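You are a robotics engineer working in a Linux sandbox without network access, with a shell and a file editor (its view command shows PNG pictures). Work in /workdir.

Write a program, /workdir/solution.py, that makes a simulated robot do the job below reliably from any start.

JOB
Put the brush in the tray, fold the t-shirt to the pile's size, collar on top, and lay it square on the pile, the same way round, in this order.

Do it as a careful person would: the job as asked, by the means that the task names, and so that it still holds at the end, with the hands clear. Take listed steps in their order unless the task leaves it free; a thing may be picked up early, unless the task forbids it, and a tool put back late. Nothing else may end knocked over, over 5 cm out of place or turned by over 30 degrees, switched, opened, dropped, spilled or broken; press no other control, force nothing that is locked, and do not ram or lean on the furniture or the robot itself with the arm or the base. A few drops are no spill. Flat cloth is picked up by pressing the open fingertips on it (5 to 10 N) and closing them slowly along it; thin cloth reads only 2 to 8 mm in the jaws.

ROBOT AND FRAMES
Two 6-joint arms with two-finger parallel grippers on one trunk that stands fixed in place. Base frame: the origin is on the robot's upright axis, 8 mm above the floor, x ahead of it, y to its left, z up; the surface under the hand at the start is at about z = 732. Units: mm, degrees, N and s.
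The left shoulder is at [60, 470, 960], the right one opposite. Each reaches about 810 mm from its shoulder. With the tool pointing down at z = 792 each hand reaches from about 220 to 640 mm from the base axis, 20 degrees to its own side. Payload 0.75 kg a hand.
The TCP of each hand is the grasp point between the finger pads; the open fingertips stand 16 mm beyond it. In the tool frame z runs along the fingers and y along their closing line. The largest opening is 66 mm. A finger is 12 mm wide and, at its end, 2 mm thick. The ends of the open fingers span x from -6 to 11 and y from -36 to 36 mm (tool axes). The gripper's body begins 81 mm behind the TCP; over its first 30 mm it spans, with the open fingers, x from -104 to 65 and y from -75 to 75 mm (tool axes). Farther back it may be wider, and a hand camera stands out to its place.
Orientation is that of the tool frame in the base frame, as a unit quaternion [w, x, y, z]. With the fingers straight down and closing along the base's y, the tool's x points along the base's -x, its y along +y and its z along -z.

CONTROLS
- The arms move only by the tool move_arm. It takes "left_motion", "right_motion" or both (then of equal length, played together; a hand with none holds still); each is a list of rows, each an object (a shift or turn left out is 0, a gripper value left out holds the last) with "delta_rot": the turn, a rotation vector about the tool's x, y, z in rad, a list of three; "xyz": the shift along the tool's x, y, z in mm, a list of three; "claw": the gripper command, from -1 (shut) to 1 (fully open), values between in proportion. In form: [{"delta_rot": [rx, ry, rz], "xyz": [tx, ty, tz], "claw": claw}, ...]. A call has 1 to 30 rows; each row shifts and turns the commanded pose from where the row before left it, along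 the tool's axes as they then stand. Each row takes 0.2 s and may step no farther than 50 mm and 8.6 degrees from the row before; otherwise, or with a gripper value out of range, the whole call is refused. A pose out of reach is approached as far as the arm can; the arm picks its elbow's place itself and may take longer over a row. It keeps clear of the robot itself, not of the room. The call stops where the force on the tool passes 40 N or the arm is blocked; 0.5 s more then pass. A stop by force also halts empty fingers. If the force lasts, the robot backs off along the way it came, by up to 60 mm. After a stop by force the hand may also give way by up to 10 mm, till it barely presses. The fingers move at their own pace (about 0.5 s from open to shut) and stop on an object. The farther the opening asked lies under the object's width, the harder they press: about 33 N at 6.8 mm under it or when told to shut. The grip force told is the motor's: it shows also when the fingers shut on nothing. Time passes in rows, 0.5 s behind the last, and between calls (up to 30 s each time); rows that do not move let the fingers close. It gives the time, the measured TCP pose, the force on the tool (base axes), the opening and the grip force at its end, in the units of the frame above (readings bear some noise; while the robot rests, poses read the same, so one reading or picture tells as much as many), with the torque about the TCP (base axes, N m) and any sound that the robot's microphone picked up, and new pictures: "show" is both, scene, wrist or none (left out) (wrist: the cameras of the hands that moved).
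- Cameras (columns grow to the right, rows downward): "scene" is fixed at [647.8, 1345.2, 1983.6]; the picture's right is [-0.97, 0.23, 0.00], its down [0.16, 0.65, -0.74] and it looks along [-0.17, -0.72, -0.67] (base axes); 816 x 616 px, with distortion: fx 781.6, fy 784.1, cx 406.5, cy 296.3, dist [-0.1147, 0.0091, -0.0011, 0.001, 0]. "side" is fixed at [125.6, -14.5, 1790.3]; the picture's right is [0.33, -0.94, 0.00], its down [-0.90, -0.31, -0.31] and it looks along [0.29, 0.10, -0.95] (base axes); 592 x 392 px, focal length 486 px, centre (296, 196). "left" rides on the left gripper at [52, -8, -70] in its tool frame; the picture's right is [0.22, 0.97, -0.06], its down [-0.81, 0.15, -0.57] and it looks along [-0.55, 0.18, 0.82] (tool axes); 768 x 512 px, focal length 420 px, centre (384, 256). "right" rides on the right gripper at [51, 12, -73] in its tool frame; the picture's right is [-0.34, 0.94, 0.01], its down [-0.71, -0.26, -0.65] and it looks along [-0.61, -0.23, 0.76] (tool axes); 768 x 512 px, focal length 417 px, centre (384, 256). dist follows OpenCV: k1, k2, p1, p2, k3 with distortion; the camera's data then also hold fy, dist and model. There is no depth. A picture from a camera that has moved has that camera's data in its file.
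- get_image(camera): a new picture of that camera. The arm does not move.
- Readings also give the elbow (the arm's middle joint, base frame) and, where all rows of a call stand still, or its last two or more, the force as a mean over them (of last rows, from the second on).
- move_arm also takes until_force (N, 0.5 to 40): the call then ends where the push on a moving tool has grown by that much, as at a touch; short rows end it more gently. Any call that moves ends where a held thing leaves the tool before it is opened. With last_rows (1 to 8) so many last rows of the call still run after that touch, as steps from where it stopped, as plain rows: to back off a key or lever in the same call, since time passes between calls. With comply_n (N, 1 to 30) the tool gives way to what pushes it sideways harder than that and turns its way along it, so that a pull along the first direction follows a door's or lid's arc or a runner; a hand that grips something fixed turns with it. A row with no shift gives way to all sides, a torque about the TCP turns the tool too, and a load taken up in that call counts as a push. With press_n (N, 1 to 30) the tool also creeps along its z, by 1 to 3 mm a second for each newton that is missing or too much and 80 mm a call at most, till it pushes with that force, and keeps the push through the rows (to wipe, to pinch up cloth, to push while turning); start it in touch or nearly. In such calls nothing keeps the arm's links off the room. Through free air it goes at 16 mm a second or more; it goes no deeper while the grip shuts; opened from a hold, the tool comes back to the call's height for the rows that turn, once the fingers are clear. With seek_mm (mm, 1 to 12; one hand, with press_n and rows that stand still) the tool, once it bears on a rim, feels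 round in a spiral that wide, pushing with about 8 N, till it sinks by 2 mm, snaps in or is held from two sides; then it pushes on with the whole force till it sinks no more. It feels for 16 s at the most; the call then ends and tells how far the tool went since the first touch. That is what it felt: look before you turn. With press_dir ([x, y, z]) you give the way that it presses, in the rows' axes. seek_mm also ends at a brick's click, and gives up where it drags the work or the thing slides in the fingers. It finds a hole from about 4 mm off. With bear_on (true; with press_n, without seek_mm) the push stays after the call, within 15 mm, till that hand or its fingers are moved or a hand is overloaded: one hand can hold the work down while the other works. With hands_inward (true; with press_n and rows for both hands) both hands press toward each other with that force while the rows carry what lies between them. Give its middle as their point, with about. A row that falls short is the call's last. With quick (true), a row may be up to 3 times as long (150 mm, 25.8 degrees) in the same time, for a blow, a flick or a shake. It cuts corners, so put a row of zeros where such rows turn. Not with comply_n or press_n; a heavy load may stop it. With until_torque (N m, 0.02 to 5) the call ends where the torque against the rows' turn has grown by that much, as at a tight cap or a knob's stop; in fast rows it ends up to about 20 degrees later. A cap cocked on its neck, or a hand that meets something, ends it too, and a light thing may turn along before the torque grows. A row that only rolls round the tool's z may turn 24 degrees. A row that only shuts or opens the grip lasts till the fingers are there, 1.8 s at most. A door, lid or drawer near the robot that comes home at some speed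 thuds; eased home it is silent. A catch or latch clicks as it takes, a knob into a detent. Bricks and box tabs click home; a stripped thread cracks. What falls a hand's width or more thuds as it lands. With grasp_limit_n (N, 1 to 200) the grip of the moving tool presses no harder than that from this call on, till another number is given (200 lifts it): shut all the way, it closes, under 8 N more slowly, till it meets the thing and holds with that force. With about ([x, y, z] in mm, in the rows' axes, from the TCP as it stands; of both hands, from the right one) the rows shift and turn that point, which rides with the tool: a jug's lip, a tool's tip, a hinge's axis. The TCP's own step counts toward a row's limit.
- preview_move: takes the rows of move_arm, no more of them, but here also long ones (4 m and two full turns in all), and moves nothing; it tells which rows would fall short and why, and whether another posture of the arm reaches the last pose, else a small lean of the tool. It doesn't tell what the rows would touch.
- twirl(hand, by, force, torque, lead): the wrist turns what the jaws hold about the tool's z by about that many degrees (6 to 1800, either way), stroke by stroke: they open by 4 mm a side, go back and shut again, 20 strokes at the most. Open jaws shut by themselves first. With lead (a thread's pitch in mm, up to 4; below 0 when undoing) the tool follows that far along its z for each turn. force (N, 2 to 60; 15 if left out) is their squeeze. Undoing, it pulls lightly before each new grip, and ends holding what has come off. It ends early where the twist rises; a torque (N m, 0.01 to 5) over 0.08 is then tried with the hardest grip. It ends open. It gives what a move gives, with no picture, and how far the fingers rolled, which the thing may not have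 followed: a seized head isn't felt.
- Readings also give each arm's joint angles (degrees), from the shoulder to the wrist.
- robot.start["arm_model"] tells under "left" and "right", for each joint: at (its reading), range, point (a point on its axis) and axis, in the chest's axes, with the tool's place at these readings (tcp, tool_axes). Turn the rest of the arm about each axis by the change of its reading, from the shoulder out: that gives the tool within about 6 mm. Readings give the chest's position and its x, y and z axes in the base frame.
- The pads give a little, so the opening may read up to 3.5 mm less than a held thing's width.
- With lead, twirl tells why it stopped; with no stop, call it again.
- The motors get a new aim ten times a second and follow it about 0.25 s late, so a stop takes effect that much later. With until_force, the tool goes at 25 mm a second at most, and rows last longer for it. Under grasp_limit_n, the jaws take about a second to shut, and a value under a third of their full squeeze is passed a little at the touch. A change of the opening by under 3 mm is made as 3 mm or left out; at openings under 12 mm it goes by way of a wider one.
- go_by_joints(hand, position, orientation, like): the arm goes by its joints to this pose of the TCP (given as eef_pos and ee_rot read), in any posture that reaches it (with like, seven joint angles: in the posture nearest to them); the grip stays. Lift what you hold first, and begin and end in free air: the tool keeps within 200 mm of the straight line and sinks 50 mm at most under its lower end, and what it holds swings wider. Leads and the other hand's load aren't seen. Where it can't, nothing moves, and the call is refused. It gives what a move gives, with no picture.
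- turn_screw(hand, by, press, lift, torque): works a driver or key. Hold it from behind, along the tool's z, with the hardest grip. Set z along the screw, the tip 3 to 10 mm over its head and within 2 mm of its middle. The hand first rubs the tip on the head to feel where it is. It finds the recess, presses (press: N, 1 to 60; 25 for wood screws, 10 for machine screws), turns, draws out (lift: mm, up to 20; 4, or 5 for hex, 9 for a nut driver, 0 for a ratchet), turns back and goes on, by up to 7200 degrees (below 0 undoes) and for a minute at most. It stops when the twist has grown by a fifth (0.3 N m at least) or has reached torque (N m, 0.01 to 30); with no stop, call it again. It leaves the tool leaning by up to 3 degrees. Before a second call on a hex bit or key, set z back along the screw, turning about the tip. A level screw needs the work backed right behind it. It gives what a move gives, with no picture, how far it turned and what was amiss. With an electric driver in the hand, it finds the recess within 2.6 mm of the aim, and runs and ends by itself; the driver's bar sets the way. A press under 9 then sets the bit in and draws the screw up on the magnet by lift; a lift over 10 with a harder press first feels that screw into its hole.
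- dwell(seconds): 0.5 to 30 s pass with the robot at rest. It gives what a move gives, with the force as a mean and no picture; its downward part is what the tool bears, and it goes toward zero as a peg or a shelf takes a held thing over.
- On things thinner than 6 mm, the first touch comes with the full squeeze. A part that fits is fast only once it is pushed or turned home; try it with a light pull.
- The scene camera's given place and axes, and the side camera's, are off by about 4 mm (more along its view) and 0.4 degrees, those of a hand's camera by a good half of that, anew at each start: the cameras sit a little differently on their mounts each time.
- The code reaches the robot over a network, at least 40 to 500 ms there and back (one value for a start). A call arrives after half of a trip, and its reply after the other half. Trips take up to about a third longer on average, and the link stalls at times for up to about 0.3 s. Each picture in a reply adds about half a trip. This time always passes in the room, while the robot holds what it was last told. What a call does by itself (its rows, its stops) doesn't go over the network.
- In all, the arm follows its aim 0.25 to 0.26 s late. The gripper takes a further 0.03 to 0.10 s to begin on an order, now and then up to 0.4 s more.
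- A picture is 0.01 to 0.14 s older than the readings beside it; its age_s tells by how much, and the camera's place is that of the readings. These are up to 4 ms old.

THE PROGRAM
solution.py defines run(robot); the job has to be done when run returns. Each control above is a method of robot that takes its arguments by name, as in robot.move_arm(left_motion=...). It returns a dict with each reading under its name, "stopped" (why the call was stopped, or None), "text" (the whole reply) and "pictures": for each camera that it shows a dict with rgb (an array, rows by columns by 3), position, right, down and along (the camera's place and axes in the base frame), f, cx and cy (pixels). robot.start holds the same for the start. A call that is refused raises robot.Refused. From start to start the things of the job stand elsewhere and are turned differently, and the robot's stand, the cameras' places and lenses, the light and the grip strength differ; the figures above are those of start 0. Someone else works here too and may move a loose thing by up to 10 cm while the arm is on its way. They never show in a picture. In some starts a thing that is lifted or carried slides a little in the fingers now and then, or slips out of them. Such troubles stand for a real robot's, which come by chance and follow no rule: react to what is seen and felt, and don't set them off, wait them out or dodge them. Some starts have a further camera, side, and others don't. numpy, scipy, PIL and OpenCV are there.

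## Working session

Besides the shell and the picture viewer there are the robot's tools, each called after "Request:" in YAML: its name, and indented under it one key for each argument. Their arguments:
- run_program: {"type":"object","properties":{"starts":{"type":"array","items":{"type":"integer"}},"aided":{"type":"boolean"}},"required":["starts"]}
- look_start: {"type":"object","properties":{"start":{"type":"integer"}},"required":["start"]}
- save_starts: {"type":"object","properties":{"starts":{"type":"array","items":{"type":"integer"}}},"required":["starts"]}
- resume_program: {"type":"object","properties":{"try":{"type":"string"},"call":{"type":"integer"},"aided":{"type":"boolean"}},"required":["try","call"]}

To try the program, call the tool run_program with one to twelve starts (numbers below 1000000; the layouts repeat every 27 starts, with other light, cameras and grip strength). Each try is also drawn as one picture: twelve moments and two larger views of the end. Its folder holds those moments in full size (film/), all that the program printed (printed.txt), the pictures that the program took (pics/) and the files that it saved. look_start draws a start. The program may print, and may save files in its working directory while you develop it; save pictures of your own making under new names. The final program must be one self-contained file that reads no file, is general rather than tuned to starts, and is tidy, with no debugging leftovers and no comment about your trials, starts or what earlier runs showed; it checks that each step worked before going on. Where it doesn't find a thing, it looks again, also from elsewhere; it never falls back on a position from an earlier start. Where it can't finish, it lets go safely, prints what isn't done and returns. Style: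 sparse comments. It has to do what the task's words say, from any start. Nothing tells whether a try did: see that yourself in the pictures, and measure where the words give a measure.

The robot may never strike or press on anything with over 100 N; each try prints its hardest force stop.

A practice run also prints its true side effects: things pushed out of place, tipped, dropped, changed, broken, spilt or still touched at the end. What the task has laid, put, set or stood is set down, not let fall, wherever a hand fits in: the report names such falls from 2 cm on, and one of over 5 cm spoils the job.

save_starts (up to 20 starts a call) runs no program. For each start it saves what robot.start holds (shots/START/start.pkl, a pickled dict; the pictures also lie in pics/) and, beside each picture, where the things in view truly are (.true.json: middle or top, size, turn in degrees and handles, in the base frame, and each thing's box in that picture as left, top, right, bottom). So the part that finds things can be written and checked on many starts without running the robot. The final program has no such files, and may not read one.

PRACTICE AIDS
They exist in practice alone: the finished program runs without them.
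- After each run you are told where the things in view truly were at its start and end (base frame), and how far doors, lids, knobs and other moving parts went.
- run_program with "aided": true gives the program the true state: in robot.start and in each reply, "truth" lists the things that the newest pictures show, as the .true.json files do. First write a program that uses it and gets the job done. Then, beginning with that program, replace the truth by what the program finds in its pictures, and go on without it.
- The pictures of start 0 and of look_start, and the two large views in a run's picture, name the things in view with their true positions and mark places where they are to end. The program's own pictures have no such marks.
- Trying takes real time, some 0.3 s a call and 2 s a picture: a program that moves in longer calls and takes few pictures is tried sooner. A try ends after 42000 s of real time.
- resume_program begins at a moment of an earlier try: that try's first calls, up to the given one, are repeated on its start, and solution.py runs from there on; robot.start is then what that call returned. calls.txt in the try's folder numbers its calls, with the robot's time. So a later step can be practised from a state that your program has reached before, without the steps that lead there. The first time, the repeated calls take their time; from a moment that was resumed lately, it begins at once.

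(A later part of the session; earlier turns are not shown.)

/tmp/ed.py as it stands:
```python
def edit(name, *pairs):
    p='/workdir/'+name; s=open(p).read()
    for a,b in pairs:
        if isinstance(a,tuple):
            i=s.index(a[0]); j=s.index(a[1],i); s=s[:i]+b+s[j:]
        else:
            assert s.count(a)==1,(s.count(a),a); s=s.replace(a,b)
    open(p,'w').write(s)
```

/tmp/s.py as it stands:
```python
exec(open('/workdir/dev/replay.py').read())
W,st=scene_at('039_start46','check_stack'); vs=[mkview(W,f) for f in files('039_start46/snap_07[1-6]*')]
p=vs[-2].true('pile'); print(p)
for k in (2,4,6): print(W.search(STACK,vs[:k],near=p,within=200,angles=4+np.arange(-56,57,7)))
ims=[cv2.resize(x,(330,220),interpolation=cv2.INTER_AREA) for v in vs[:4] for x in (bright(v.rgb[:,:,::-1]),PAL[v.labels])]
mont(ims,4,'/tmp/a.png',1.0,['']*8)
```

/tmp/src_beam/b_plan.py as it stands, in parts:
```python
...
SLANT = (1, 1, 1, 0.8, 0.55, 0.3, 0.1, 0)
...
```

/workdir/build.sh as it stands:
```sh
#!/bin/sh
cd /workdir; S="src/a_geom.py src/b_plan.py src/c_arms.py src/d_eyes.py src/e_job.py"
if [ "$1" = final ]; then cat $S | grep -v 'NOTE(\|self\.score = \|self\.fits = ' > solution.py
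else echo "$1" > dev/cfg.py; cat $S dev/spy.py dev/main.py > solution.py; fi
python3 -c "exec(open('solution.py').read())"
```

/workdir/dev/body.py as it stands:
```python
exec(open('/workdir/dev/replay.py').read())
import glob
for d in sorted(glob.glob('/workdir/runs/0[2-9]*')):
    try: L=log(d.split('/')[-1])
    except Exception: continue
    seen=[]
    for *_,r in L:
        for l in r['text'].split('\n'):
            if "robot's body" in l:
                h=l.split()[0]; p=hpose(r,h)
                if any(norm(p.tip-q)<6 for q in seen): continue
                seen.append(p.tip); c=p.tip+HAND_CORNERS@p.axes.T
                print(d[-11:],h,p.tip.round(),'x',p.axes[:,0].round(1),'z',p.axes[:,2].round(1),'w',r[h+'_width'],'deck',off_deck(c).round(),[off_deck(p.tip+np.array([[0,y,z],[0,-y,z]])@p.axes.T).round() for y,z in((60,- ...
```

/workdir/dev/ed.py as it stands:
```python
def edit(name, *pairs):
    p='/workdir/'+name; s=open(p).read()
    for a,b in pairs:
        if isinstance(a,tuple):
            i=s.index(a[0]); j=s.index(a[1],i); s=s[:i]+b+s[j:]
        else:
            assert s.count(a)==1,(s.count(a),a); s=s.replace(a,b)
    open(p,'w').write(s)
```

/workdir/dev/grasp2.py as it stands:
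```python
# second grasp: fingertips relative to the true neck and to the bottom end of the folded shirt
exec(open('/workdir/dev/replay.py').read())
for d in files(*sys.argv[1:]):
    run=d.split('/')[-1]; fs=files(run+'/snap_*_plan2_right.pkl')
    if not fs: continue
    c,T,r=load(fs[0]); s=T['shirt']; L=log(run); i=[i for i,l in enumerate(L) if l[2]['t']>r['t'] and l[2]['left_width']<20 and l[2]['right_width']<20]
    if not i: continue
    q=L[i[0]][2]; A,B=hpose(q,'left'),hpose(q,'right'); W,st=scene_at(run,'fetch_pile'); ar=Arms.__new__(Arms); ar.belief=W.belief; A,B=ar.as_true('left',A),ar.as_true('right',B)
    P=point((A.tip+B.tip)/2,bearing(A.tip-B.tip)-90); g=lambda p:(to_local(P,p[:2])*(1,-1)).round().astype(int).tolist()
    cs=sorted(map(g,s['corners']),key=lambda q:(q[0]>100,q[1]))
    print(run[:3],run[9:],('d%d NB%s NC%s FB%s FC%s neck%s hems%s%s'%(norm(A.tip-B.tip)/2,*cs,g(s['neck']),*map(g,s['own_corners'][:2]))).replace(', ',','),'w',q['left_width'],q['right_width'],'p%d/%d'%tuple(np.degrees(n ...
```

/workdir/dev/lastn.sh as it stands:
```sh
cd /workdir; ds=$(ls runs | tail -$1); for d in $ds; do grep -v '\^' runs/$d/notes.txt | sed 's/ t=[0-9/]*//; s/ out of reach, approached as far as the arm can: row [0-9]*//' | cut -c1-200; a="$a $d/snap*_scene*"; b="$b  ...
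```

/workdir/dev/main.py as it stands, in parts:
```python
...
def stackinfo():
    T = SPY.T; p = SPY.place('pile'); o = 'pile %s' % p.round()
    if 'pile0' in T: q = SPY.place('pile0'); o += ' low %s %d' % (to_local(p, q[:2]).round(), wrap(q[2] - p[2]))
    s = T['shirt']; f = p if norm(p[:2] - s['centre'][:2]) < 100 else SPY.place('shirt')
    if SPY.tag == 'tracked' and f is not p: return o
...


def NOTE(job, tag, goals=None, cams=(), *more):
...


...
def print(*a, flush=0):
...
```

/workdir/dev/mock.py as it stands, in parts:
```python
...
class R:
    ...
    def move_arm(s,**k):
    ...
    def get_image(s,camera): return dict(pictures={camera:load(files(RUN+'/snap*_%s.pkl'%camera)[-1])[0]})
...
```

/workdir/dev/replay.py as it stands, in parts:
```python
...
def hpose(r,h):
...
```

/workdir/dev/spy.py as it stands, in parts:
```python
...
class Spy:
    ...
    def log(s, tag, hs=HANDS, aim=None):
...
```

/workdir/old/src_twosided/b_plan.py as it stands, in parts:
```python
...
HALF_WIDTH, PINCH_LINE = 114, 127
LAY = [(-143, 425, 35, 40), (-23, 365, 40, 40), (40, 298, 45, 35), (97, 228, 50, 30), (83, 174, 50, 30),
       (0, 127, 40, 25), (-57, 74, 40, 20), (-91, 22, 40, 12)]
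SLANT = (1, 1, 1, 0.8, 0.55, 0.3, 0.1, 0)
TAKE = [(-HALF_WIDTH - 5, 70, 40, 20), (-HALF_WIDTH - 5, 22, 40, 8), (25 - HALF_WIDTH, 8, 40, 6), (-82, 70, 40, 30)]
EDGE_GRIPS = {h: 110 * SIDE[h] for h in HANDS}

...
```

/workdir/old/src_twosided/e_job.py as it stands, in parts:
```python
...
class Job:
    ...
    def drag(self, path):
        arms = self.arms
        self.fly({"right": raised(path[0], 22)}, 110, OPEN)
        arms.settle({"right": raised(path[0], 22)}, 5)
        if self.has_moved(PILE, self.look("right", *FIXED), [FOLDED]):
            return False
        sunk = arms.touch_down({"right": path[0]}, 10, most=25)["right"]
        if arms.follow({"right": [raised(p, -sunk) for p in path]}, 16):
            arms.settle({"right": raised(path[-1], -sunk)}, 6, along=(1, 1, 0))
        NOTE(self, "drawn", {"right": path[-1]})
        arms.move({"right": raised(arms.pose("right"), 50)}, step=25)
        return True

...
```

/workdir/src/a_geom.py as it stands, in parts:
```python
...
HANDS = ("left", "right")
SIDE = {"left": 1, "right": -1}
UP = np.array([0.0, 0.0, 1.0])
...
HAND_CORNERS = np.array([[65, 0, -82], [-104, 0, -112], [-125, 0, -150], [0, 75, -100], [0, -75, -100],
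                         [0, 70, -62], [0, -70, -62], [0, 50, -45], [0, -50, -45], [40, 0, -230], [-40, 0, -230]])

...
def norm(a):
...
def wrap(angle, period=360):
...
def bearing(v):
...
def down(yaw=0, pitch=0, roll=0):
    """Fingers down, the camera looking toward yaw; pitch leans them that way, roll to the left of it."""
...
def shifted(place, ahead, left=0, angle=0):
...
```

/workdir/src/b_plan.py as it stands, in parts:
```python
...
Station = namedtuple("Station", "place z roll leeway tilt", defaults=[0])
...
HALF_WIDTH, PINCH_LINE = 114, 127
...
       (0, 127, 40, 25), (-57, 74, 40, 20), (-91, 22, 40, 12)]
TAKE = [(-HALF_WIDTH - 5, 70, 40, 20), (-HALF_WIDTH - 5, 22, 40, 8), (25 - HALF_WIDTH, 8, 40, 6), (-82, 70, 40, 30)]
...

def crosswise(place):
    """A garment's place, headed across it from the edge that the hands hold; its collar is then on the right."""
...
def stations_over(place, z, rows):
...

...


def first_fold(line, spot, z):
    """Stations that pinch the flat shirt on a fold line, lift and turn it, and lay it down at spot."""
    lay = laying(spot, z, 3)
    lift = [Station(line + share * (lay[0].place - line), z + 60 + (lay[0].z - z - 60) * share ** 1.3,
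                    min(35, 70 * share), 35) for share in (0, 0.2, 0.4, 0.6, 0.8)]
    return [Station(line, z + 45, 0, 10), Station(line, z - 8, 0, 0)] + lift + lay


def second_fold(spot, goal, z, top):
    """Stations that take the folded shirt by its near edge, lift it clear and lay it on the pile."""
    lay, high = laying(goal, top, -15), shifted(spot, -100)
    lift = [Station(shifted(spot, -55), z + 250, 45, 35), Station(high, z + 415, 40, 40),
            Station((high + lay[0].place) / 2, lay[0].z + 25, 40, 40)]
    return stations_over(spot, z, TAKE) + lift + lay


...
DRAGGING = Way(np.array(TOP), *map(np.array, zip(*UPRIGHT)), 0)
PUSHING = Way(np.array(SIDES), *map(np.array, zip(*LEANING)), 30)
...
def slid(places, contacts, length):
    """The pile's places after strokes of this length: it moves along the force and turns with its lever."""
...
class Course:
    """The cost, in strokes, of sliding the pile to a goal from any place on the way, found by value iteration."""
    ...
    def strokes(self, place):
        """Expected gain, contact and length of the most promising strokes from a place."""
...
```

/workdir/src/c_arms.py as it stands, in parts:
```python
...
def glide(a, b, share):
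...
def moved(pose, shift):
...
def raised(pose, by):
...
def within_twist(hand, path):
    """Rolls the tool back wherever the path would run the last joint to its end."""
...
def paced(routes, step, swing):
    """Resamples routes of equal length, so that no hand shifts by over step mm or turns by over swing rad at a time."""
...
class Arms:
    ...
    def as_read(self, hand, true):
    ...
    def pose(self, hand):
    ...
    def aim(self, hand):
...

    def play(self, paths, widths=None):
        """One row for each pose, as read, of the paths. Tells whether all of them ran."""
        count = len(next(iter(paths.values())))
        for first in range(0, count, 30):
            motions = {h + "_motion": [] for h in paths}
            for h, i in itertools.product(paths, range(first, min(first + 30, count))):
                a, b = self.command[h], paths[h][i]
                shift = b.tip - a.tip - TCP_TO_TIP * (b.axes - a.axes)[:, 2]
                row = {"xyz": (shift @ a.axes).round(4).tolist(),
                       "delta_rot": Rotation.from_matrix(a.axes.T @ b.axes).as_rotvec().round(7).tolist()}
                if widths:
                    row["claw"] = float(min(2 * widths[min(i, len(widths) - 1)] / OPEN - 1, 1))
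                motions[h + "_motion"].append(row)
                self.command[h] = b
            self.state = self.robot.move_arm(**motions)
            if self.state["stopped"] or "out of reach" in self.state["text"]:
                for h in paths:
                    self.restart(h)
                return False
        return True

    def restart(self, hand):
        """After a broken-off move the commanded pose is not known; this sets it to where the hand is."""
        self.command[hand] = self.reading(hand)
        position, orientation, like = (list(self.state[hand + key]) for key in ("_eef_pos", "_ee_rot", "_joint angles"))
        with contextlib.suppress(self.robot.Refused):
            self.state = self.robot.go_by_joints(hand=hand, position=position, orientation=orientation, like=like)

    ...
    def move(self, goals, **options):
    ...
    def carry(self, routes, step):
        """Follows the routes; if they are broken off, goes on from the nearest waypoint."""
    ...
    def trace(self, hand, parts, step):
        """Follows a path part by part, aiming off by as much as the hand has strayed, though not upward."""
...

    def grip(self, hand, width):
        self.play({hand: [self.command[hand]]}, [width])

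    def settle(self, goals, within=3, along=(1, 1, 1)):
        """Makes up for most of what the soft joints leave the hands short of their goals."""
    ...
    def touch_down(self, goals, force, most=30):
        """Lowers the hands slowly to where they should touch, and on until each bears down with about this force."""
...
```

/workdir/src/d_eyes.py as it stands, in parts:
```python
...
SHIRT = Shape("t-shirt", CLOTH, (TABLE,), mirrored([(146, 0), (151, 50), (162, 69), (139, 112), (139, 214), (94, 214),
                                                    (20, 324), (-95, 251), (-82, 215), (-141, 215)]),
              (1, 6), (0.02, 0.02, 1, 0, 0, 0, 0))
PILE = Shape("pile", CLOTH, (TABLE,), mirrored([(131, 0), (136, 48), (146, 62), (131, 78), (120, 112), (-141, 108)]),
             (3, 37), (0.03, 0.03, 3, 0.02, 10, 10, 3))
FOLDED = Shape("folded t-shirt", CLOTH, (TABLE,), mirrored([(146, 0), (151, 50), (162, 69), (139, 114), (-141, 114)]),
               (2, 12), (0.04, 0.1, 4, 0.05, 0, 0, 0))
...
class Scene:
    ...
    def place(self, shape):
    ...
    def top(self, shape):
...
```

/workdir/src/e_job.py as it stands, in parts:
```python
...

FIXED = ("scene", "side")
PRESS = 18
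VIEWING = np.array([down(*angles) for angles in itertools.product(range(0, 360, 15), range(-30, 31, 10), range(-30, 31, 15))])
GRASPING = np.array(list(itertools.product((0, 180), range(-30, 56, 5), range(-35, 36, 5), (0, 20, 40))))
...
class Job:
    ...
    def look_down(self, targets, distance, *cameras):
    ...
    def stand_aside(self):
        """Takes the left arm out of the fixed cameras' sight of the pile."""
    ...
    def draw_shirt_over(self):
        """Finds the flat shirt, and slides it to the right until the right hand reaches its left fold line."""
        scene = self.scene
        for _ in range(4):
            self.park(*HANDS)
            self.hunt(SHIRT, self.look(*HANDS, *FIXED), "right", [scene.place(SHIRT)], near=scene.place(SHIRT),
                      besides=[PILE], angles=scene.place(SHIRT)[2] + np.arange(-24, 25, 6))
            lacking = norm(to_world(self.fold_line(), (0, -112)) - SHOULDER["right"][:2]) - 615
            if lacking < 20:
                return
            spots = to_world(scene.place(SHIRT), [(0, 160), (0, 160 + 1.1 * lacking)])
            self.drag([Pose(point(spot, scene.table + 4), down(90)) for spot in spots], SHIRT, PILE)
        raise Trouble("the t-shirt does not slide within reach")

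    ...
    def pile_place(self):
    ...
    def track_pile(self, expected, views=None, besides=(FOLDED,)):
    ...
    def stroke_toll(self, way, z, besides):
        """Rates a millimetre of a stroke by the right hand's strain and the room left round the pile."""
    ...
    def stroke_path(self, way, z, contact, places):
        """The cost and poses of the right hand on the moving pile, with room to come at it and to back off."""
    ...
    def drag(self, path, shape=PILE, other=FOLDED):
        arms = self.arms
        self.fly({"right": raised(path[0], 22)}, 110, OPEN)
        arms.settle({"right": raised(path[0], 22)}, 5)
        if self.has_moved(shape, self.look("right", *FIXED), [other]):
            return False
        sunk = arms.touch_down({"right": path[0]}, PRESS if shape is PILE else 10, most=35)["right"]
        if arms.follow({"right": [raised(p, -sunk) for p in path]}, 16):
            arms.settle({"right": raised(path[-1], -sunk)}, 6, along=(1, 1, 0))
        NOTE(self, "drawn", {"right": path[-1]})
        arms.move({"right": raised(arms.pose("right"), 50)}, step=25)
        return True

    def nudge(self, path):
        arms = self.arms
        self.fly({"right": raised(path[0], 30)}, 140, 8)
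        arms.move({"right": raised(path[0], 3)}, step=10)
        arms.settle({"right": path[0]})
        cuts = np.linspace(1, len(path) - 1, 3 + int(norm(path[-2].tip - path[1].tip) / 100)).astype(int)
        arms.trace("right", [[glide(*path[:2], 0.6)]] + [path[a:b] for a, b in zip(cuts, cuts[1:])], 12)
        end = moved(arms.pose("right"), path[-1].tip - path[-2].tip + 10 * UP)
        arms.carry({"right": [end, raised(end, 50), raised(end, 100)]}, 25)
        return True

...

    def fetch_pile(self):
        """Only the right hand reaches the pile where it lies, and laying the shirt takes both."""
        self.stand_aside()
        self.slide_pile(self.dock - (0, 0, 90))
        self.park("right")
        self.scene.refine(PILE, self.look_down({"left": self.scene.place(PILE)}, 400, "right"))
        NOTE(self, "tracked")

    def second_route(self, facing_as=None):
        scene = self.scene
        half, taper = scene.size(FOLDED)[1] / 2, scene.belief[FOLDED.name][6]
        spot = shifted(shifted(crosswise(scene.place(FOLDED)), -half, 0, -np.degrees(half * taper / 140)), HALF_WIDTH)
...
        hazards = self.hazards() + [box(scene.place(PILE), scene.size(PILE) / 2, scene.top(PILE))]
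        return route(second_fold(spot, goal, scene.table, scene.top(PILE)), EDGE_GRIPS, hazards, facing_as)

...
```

View /tmp/a.png

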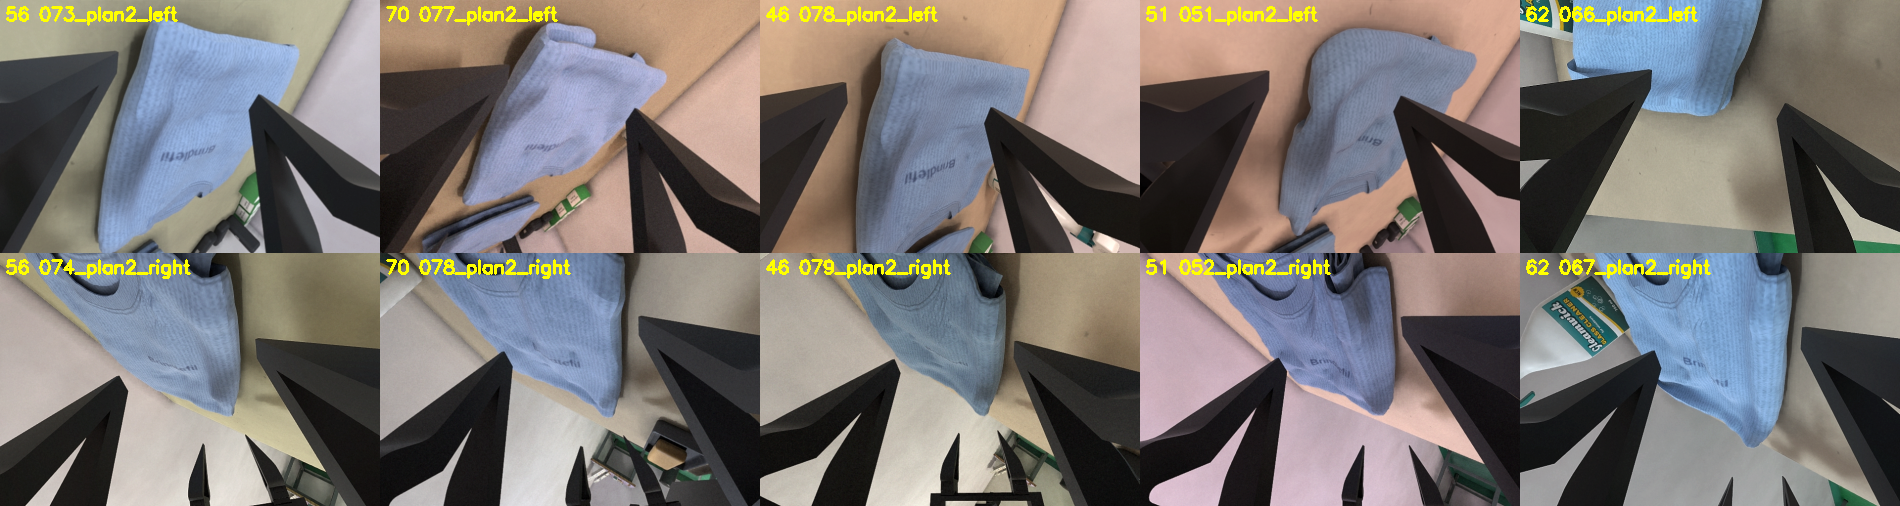

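```bash
cd /workdir && cp dev/exp.py dev/exp_lay.py && cp dev/queue.txt dev/queue_lay.txt && python3 - <<'E'
exec(open('dev/ed.py').read())
edit('src/a_geom.py',("[0, 50, -45], [0, -50, -45], [40","[0, 70, -62], [0, -70, -62], [0, 50, -45], [0, -50, -45], [40"))
edit('src/b_plan.py',
("""LAY = [(-143, 425, 35, 40), (-23, 365, 40, 40), (40, 298, 45, 35), (97, 228, 50, 30), (83, 174, 50, 30),
""","""LAY = [(-143, 425, 40, 30), (-23, 365, 40, 30), (40, 298, 40, 30), (97, 228, 40, 30), (83, 174, 40, 30),
"""),
("SLANT = (1, 1, 1, 0.8, 0.55, 0.3, 0.1, 0)\n",""),
("EDGE_GRIPS = {h: 110 * SIDE[h] for h in HANDS}",'EDGE_GRIPS = {"left": 120, "right": -110}'),
('''def laying(place, z, lead):
    """The left hand holds the stiff bottom end, which its lean throws forward; it starts ahead of the right by lead."""
    return [Station(shifted(place, ahead + share * lead / 2, 0, -np.degrees(share * lead / 220)), z + height, roll, leeway, 5 * share)
            for (ahead, height, roll, leeway), share in zip(LAY, SLANT)]
''','''def laying(place, z, tilt):
    """The tilt makes the shirt hang straight, and fades as it comes down."""
    return [s._replace(tilt=tilt * np.clip((s.z - z - 40) / 250, 0, 1)) for s in stations_over(place, z, LAY)]
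'''),
("laying(spot, z, 0)","laying(spot, z, 3)"),("laying(goal, top, -36)","laying(goal, top, -15)"))
edit('src/e_job.py',("goal = crosswise(shifted(scene.place(PILE), -4))","goal = crosswise(scene.place(PILE))"),
("""{"right": path[0]}, 10, most=25)""","""{"right": path[0]}, PRESS if shape is PILE else 10, most=35)"""),
("FIXED = (\"scene\", \"side\")\n","FIXED = (\"scene\", \"side\")\nPRESS = 18\n"))
E
cat > dev/exp.py <<'E'
# drag variants on the bare pile, one queue line per call
def EXP(job):
    global PRESS
    A=job.arms; W=job.scene; Q=open('/workdir/dev/queue.txt').read().strip().split('\n'); open('/workdir/dev/queue.txt','w').write('\n'.join(Q[1:]))
    job.has_moved=lambda *a:False; job.stand_aside()
    for PRESS,x,y,a,n in eval(Q[0]):
        SPY.get_image(camera='scene'); p=SPY.place('pile'); c=np.array([x,y,a,136]); places=slid(p,c,np.linspace(0,n,12))
        cost,path=job.stroke_path(DRAGGING,W.top(PILE),c,places); job.drag(path); job.look_down({'right':places[-1]},470,'scene')
        print('>>',PRESS,c[:3],n,'c%d'%cost,'fing%d'%wrap(bearing(path[0].axes[:,1])-p[2],180),places[-1].round(),stackinfo().split('|')[0])
    return True
E
cat > dev/queue.txt <<'E'
[(18,0,0,60,52),(18,-95,62,90,152),(18,-95,-62,120,100),(18,95,-62,240,50)]
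[(10,0,0,60,52),(10,-95,0,90,152),(10,-95,-62,120,100),(10,95,0,270,50)]
[(18,0,0,60,52),(18,-95,0,90,152),(18,-95,-62,120,100),(18,95,0,270,50)]
[(24,0,0,60,52),(24,-95,62,90,152),(24,-95,-62,120,100),(24,95,-62,240,50)]
E
./build.sh "dict(exp=1,resume=('048','measure_folded'))"
```

```text
(no output)
```

Request:
resume_program:
  try: "048_start46"
  call: 98
  aided: true

```text
start 46: the program ran to its end; ended at 200 s after 52 calls; force stops 4, the hardest at 56 N; side effects: tee pile was pushed out of place; tee pile is still touched; picture: runs/049_start46/film.png
truly, at the start (base frame, mm): brush middle [651.0, -328.0, 751.0], turned 153.0 degrees; tray top [293.0, 303.0, 736.0], turned -95.0 degrees; blue work t-shirt middle [398.0, -38.0, 736.0], its own corners (two of the hem, then the upper outer ends) [[237.0, -239.0, 733.0], [273.0, 188.0, 734.0], [391.0, 283.0, 735.0], [336.0, -353.0, 735.0]], the middle of its top edge [250.0, -25.0, 740.0], 59% lying open; folded blue work t-shirt middle [325.0, -529.0, 764.0], turned -89.0 degrees; glasses case middle [568.0, -626.0, 751.0], turned -93.0 degrees; folded blue work t-shirt middle [341.0, -533.0, 742.0], turned -91.0 degrees; glasses case middle [648.0, -641.0, 757.0], turned -98.0 degrees; ear plug carton middle [767.0, -442.0, 758.0], turned -101.0 degrees; glasses case middle [711.0, -637.0, 751.0], turned -93.0 degrees; ear plug carton middle [787.0, -528.0, 761.0], turned -92.0 degrees; ear plug carton middle [784.0, -613.0, 758.0], turned -95.0 degrees; tray middle [293.0, 303.0, 743.0], turned -95.0 degrees; ear plug carton middle [771.0, -697.0, 766.0], turned 170.0 degrees
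truly, at the end (base frame, mm): brush middle [297.0, 299.0, 755.0], turned -5.0 degrees; tray top [293.0, 303.0, 736.0], turned -95.0 degrees; blue work t-shirt middle [573.0, 118.0, 746.0], its own corners (two of the hem, then the upper outer ends) [[546.0, -19.0, 733.0], [511.0, -1.0, 733.0], [620.0, 79.0, 748.0], [503.0, 92.0, 733.0]], the middle of its top edge [538.0, -24.0, 743.0], 27% lying open; tray middle [293.0, 303.0, 743.0], turned -95.0 degrees; folded blue work t-shirt middle [274.0, -512.0, 763.0], turned -109.0 degrees; folded blue work t-shirt middle [282.0, -523.0, 742.0], turned -112.0 degrees
```

```bash
cd /workdir && cut -c1-200 runs/049_start46/notes.txt; python3 - <<'E'
exec(open('/workdir/dev/replay.py').read())
for n,kw,r in log('049_start46')[:14]: print(n[:5],len(kw.get('right_motion',[])),hpose(r,'right').tip.round(),np.round(r['right_ft_force']))
E
```

```text
   ! 108 start ['stopped in row 3 (right hand): the force on the tool passed its limit at 56 N (the readings are from after the stop); the commanded pose is now the measured one']
drawn   #109 t=152/14 r e[-14 -40 -3] F[0 1 7] w65.5 g0
>> 18 [ 0  0 60] 52 c0 fing14 [ 350. -484.    1.] pile [ 330. -524.    1.] low [16. -5.] -2 
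   ! 119 drawn ['stopped in row 4 (right hand): the force on the tool passed its limit at 48 N (the readings are from after the stop); the commanded pose is now the measured one']
   ! 121 drawn ['stopped in row 3 (right hand): the force on the tool passed its limit at 54 N (the readings are from after the stop); the commanded pose is now the measured one']
drawn   #122 t=166/32 r e[-121 -180 -1] F[1 -1 10] w65.1 g0
>> 18 [-95  62  90] 152 c1 fing45 [ 384. -386.  -44.] pile [ 330. -520.   -1.] low [16. -8.] -3 
   ! 133 drawn ["right hand out of reach, approached as far as the arm can: row 6 (row 6: the arm would meet the robot's body; short by 13.0 mm and 3.0 degrees)", 'stopped in row 7 (right hand): the f
drawn   #134 t=181/48 r e[17 -103 -3] F[1 1 10] w63.1 g0
>> 18 [-95 -62 120] 100 c1 fing-60 [ 310. -424.  -36.] pile [ 322. -474.   -9.] low [ 11. -14.] -2 
drawn   #146 t=195/74 r e[3 0 -3] F[10 3 13] w65.8 g0
>> 18 [ 95 -62 240] 50 c0 fing-30 [ 285. -507.  -27.] pile [ 274. -512.  -19.] low [11. -8.] -3 
move_ 0 [ 271. -514. 1073.] [ 0.  1. -1.]
move_ 7 [ 326. -524.  799.] [1. 2. 3.]
move_ 1 [ 323. -525.  795.] [1. 2. 3.]
move_ 4 [ 326. -526.  770.] [ 0. -0.  5.]
move_ 1 [ 327. -526.  768.] [-7.  0. 32.]
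move_ 4 [ 333. -520.  770.] [6. 6. 5.]
go_by 0 [ 333. -521.  770.] [-0.  1.  7.]
move_ 3 [ 323. -520.  813.] [-2.  0. -5.]
move_ 7 [ 358. -440. 1090.] [-6. -3. -3.]
move_ 8 [ 231. -459.  798.] [2. 1. 2.]
move_ 4 [ 233. -458.  774.] [-1.  0.  5.]
go_by 0 [ 232. -458.  774.] [ 0. -0. 10.]
move_ 15 [ 236. -450.  774.] [1. 6. 6.]
go_by 0 [ 235. -450.  774.] [ 1. -1. 10.]
```

```bash
cd /workdir && python3 - <<'E'
exec(open('dev/ed.py').read())
edit('src/c_arms.py',("def play(self, paths, widths=None):","def play(self, paths, widths=None, **options):"),
("self.robot.move_arm(**motions)","self.robot.move_arm(**motions, **options)"),
("    def grip(self, hand, width):",'''    def rub(self, hand, path, force):
        """Bears down with a steady force along a path, and lifts off."""
        rows = within_twist(hand, paced({hand: [self.command[hand]] + [self.as_read(hand, p) for p in path]}, 12, 0.12)[hand])
        self.play({hand: rows[:1] * 6 + rows}, press_n=force, press_dir=(-rows[0].axes[2]).tolist())
        NOTE(self, "drawn", {hand: path[-1]})
        self.move({hand: raised(self.aim(hand), 70)}, step=25)
        self.restart(hand)

    def grip(self, hand, width):'''),
("After a broken-off move the","After a press or a broken-off move the"))
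edit('src/e_job.py',(("""        sunk = arms.touch_down({"right": path[0]}, PRESS""","""        return True

    def nudge"""),"""        if arms.move({"right": raised(path[0], 3)}, step=10):
            arms.rub("right", [raised(p, 3) for p in path], PRESS if shape is PILE else 6)
"""))
E
sed -n '/def drag/,/def nudge/p' src/e_job.py; cat > dev/queue.txt <<'E'
[(14,0,0,60,52),(14,-95,62,90,152),(14,-95,-62,120,100),(14,95,-62,240,50)]
[(8,0,0,60,52),(8,-95,0,90,152),(8,-95,-62,120,100),(8,95,0,270,50)]
[(14,0,0,60,52),(14,-95,0,90,152),(14,-95,-62,120,100),(14,95,0,270,50)]
E
./build.sh "dict(exp=1,resume=('048','measure_folded'))"
```

```text
    def drag(self, path, shape=PILE, other=FOLDED):
        arms = self.arms
        self.fly({"right": raised(path[0], 22)}, 110, OPEN)
        arms.settle({"right": raised(path[0], 22)}, 5)
        if self.has_moved(shape, self.look("right", *FIXED), [other]):
            return False
        if arms.move({"right": raised(path[0], 3)}, step=10):
            arms.rub("right", [raised(p, 3) for p in path], PRESS if shape is PILE else 6)
        return True

    def nudge(self, path):
```

```bash
cd /workdir && python3 - <<'E'
exec(open('dev/ed.py').read())
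edit('src/c_arms.py',("""        self.play({hand: rows[:1] * 6 + rows}, press_n=force, press_dir=(-rows[0].axes[2]).tolist())
""","""        if self.play({hand: rows[:1] * 6 + rows}, press_n=force, press_dir=(-rows[0].axes[2]).tolist()):
            self.settle({hand: path[-1]}, 6, along=(1, 1, 0))
"""))
E
./build.sh "dict(exp=1,resume=('048','measure_folded'))"
```

```text
(no output)
```

Request:
resume_program:
  try: "048_start46"
  call: 98
  aided: true

```text
start 46: the program ran to its end; ended at 208 s after 54 calls; force stops 0; side effects: tee pile was pushed out of place; picture: runs/050_start46/film.png
truly, at the start (base frame, mm): brush middle [651.0, -328.0, 751.0], turned 153.0 degrees; tray top [293.0, 303.0, 736.0], turned -95.0 degrees; blue work t-shirt middle [398.0, -38.0, 736.0], its own corners (two of the hem, then the upper outer ends) [[237.0, -239.0, 733.0], [273.0, 188.0, 734.0], [391.0, 283.0, 735.0], [336.0, -353.0, 735.0]], the middle of its top edge [250.0, -25.0, 740.0], 59% lying open; folded blue work t-shirt middle [325.0, -529.0, 764.0], turned -89.0 degrees; glasses case middle [568.0, -626.0, 751.0], turned -93.0 degrees; folded blue work t-shirt middle [341.0, -533.0, 742.0], turned -91.0 degrees; glasses case middle [648.0, -641.0, 757.0], turned -98.0 degrees; ear plug carton middle [767.0, -442.0, 758.0], turned -101.0 degrees; glasses case middle [711.0, -637.0, 751.0], turned -93.0 degrees; ear plug carton middle [787.0, -528.0, 761.0], turned -92.0 degrees; ear plug carton middle [784.0, -613.0, 758.0], turned -95.0 degrees; tray middle [293.0, 303.0, 743.0], turned -95.0 degrees; ear plug carton middle [771.0, -697.0, 766.0], turned 170.0 degrees
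truly, at the end (base frame, mm): brush middle [297.0, 299.0, 755.0], turned -5.0 degrees; tray top [293.0, 303.0, 736.0], turned -95.0 degrees; blue work t-shirt middle [573.0, 118.0, 746.0], its own corners (two of the hem, then the upper outer ends) [[546.0, -19.0, 733.0], [511.0, -1.0, 733.0], [620.0, 79.0, 748.0], [503.0, 92.0, 733.0]], the middle of its top edge [538.0, -24.0, 743.0], 27% lying open; tray middle [293.0, 303.0, 743.0], turned -95.0 degrees; folded blue work t-shirt middle [404.0, -256.0, 764.0], turned -178.0 degrees; folded blue work t-shirt middle [399.0, -272.0, 742.0], turned -180.0 degrees
```

```bash
cd /workdir && cut -c1-200 runs/050_start46/notes.txt; python3 - <<'E'
exec(open('/workdir/dev/replay.py').read())
for n,kw,r in log('050_start46')[:16]: print(n[:5],len(kw.get('right_motion',[])),round(r['t'],1),hpose(r,'right').tip.round(),np.round(r['right_ft_force']))
E
```

```text
drawn   #108 t=152/14 r e[4 -1 -6] F[0 -1 4] w66.0 g0
>> 14 [ 0  0 60] 52 c0 fing14 [ 350. -484.    1.] pile [ 347. -490.    1.] low [16. -6.] -3 
drawn   #121 t=170/36 r e[-1 -3 -7] F[-10 -9 16] w64.6 g0
>> 14 [-95  62  90] 152 c0 fing45 [ 401. -352.  -44.] pile [ 406. -358.  -40.] low [ 9. -7.] -2 
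drawn   #134 t=187/57 r e[1 -3 -7] F[-7 -9 15] w65.1 g0
>> 14 [-95 -62 120] 100 c0 fing75 [ 452. -271.  -75.] pile [ 457. -271.  -69.] low [ 11. -13.] -2 
drawn   #147 t=202/77 r e[5 -1 -7] F[12 -3 17] w64.5 g0
>> 14 [ 95 -62 240] 50 c0 fing-75 [ 410. -256.  -87.] pile [ 404. -256.  -88.] low [16. -6.] -2 
move_ 0 142.2 [ 271. -514. 1073.] [ 0.  1. -1.]
move_ 7 144.9 [ 326. -524.  799.] [2. 1. 3.]
move_ 1 145.8 [ 323. -525.  796.] [2. 1. 2.]
move_ 2 148.3 [ 324. -525.  779.] [-3.  1.  3.]
move_ 12 151.4 [ 349. -490.  769.] [-4. -3.  5.]
move_ 1 152.4 [ 351. -483.  769.] [-0. -1.  4.]
move_ 3 153.8 [ 344. -478.  830.] [-0. -0. -3.]
go_by 0 154.8 [ 343. -478.  829.] [1. 0. 3.]
move_ 7 157.0 [ 357. -440. 1092.] [-6. -3. -4.]
move_ 8 160.7 [ 247. -429.  797.] [1. 2. 2.]
move_ 2 163.2 [ 248. -429.  777.] [1. 1. 3.]
move_ 27 169.3 [ 372. -250.  769.] [-10.  -8.  15.]
move_ 1 170.3 [ 375. -248.  769.] [-10.  -9.  16.]
move_ 3 171.7 [ 371. -249.  824.] [ 0. -1. -4.]
go_by 0 172.7 [ 370. -249.  822.] [2. 1. 2.]
move_ 7 175.0 [ 343. -335. 1084.] [-1.  0. -4.]
```

```bash
cd /workdir && python3 - <<'E'
exec(open('dev/ed.py').read())
edit('src/e_job.py',("PRESS = 18\n",""),
("def drag(self, path, shape=PILE, other=FOLDED):","def drag(self, path, shape=PILE, other=FOLDED, force=14):"),
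("PRESS if shape is PILE else 6)","force)"),("for spot in spots], SHIRT, PILE)","for spot in spots], SHIRT, PILE, 6)"),
(("""        cuts = np.linspace(1, len(path) - 1, 3 + int""","    def fetch_pile"),'''        if arms.pose("right").tip[2] < path[0].tip[2] + 10:
            cuts = np.linspace(1, len(path) - 1, 3 + int(norm(path[-2].tip - path[1].tip) / 100)).astype(int)
            arms.trace("right", [[glide(*path[:2], 0.6)]] + [path[a:b] for a, b in zip(cuts, cuts[1:])], 12)
        end = moved(arms.pose("right"), path[-1].tip - path[-2].tip + 10 * UP)
        arms.carry({"right": [end, raised(end, 50), raised(end, 100)]}, 25)
        return True

    def next_stroke(self, course, way, z, failed):
        """The contact, the hand's path and the pile's next place, or nothing if it is best left as it lies."""
        place, best, stroke = self.pile_place(), 0, None
        for gain, contact, length in course.strokes(place):
            if gain > best and tuple(contact) not in failed:
                places = slid(place, contact, np.linspace(0, length, 12))
                cost, path = self.stroke_path(way, z, contact, places)
                if gain - cost / 25 > best:
                    best, stroke = gain - cost / 25, (tuple(contact), path, places[-1])
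        return stroke

    def slide_pile(self, goal):
        scene, failed = self.scene, set()
        act, way, z, besides = ((self.drag, DRAGGING, scene.top(PILE), [FOLDED]) if self.pile is PILE
                                else (self.nudge, PUSHING, scene.table + 6, []))
        course = Course(self.pile_place(), goal, way.contacts, self.stroke_toll(way, z, besides))
        for _ in range(14):
            place, stroke = self.pile_place(), self.next_stroke(course, way, z, failed)
            if not stroke or len(failed) > 3:
                return
            contact, path, expected = stroke
            NOTE(self, "stroke", None, (), np.array(contact[:3]), round(norm((expected - place)[:2])), "to", expected.round(), "lean", round(np.degrees(np.arccos(-path[0].axes[2, 2]))))
            if act(path) and self.home is None:
                self.home = place
            self.track_pile(expected, besides=besides)
            budged = norm((self.pile_place() - place)[:2]) > norm((expected - place)[:2]) / 4
            failed = set() if budged else failed | {contact}
            NOTE(self, "tracked")

'''))
E
cat dev/ed.py; grep -n "def fetch_pile" src/e_job.py; for s in 56 70 62 65 47 51; do echo "--- $s"; sed -n '/^== stack_shirt/,$p' runs/048_start$s/notes.txt | sed 's/ t=[0-9/]*//; s/  */ /g; s/ w[0-9.]* g[0-9]* \[[^]]*\]//; s/| shirt.*//; s/pushed #[0-9]* r e\[[-0-9]* [-0-9]* \([-0-9]*\)\] F\[[-0-9]* [-0-9]* \([-0-9]*\)\]/\1\/\2/; s/^lean.*//; s/ #[0-9]*//; s/tracked zt[-+0-9]* p[^p]*//; s/stroke/S/; s/,120,/ /' | awk '/^S/{printf "\n"} {printf "%s ", $0}' | grep ^S | cut -c1-130; done
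```

```text
def edit(name, *pairs):
    p='/workdir/'+name; s=open(p).read()
    for a,b in pairs:
        if isinstance(a,tuple):
            i=s.index(a[0]); j=s.index(a[1],i); s=s[:i]+b+s[j:]
        else:
            assert s.count(a)==1,(s.count(a),a); s=s.replace(a,b)
    open(p,'w').write(s)
464:    def fetch_pile(self):
--- 56
S [[-146,-81,0 128]] to [464 -332 -46]  -5/-2 -4/-4 -2/-5 1/-3 1/-5 pile [467 -340 -49] low [8 -9] -2  
S [[-96,117,-90 68]] to [425 -389 -21]  -9/-5 -7/-4 -5/-5 -3/-5 pile [432 -387 -20] low [8 -4] -3  
S [[-146,-27,0 26]] to [450 -396 -16]  2/4 1/4 1/8 pile [471 -402 -18] low [-9 -2] -3  
S [[-96,117,-90 26]] to [461 -428 -7]  -4/-3 -3/-4 -3/-5 pile [460 -420 -4] low [-6 -11] -3  == return_pile  == leave_off  
--- 70
S [[-146,-81,0 106]] to [454 -319 -54]  -7/-4 -6/-5 -2/-5 -2/-5 pile [456 -332 -56] low [9 -10] -2  
S [[152,54,180 52]] to [422 -288 -44]  -5/0 -5/0 -5/-1 pile [417 -289 -45] low [8 -9] -3  
S [[-96,117,-90 128]] to [372 -401 5]  -6/-3 -5/-4 -3/-4 -2/-5 -1/-5 pile [373 -398 8] low [14 -3] -4  
S [[0,117,-90 52]] to [375 -445 8]  -4/-4 -3/-6 -3/-5 pile [379 -445 9] low [14 -3] -4  == return_pile  == leave_off  
--- 62
S [[-146,-81,0 180]] to [491 -377 -32]  -6/-4 -3/-5 2/-1 5/3 7/13 pile [504 -370 -34] low [3 -9] -4  
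S [[-72,117,-90 152]] to [471 -510 11]  -6/-6 -3/-6 1/-6 1/-6 0/-6 pile [476 -500 20] low [11 -5] -5  
S [[48,117,-90 106]] to [491 -601 -0]  0/-4 5/2 5/6 3/8 pile [476 -500 20] low [11 -5] -5  
S [[-48,117,-90 38]] to [489 -632 5]  -1/-7 -1/-7 -2/-5 pile [476 -500 20] low [11 -5] -5  == return_pile  == leave_off  
--- 65
S [[-48,117,-90 52]] to [379 -225 -85]  -5/-3 -5/-3 -5/-3 pile [368 -229 -84] low [16 1] -3  
S [[-146,-81,0 180]] to [467 -368 -26]  -5/-2 -4/-5 -2/-6 -2/-4 -2/-5 pile [473 -380 -27] low [3 1] -4  
S [[-96,117,-90 38]] to [460 -412 -12]  -5/-1 -4/-3 -3/-2 pile [457 -408 -9] low [6 -4] -4  
S [[-146,-27,0 26]] to [481 -407 -5]  1/5 -1/6 -1/5 pile [489 -416 -3] low [6 -9] -4  == return_pile  == leave_off  
--- 47
S [[-146,-81,0 106]] to [435 -340 -55]  -6/-3 -4/-5 -1/-6 0/-4 pile [436 -356 -58] low [8 -11] -3  
S [[-96,117,-90 52]] to [397 -388 -37]  -7/-4 -6/-5 -4/-5 pile [396 -380 -35] low [5 -6] -2  
S [[48,-117,90 26]] to [406 -354 -29]  0/2 0/2 0/2 pile [411 -348 -24] low [7 -4] -3  
S [[-72,117,-90 68]] to [393 -412 -4]  -6/-4 -5/-5 -3/-5 -2/-5 pile [396 -407 -3] low [10 -12] -2  
S [[-24,117,-90 16]] to [395 -421 -0]  -5/-6 -3/-5 -3/-4 pile [395 -417 0] low [11 -9] -3  == return_pile  == leave_off  
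--- 51
S [[-146,-81,0 180]] to [504 -400 -33]  -7/-2 -6/-6 -2/-5 0/-5 1/-6 pile [512 -427 -39] low [7 -7] -2  
S [[-96,117,-90 128]] to [475 -541 9]  -5/-4 -4/-5 -2/-6 1/-5 0/-4 pile [478 -532 16] low [11 -9] -2  
S [[48,117,-90 86]] to [484 -612 -0]  3/-1 0/2 0/3 -1/4 pile [491 -612 -3] low [10 -12] -2  
S [[-72,117,-90 16]] to [486 -621 2]  1/-2 -3/-6 -2/-7 pile [489 -623 3] low [12 -7] -3  == return_pile  == leave_off  
```

```bash
cd /workdir; ./build.sh "dict(noside='odd')"; df -h /workdir | tail -1
```

```text
/dev/vda        252G  5.7G   76G   7% /
```

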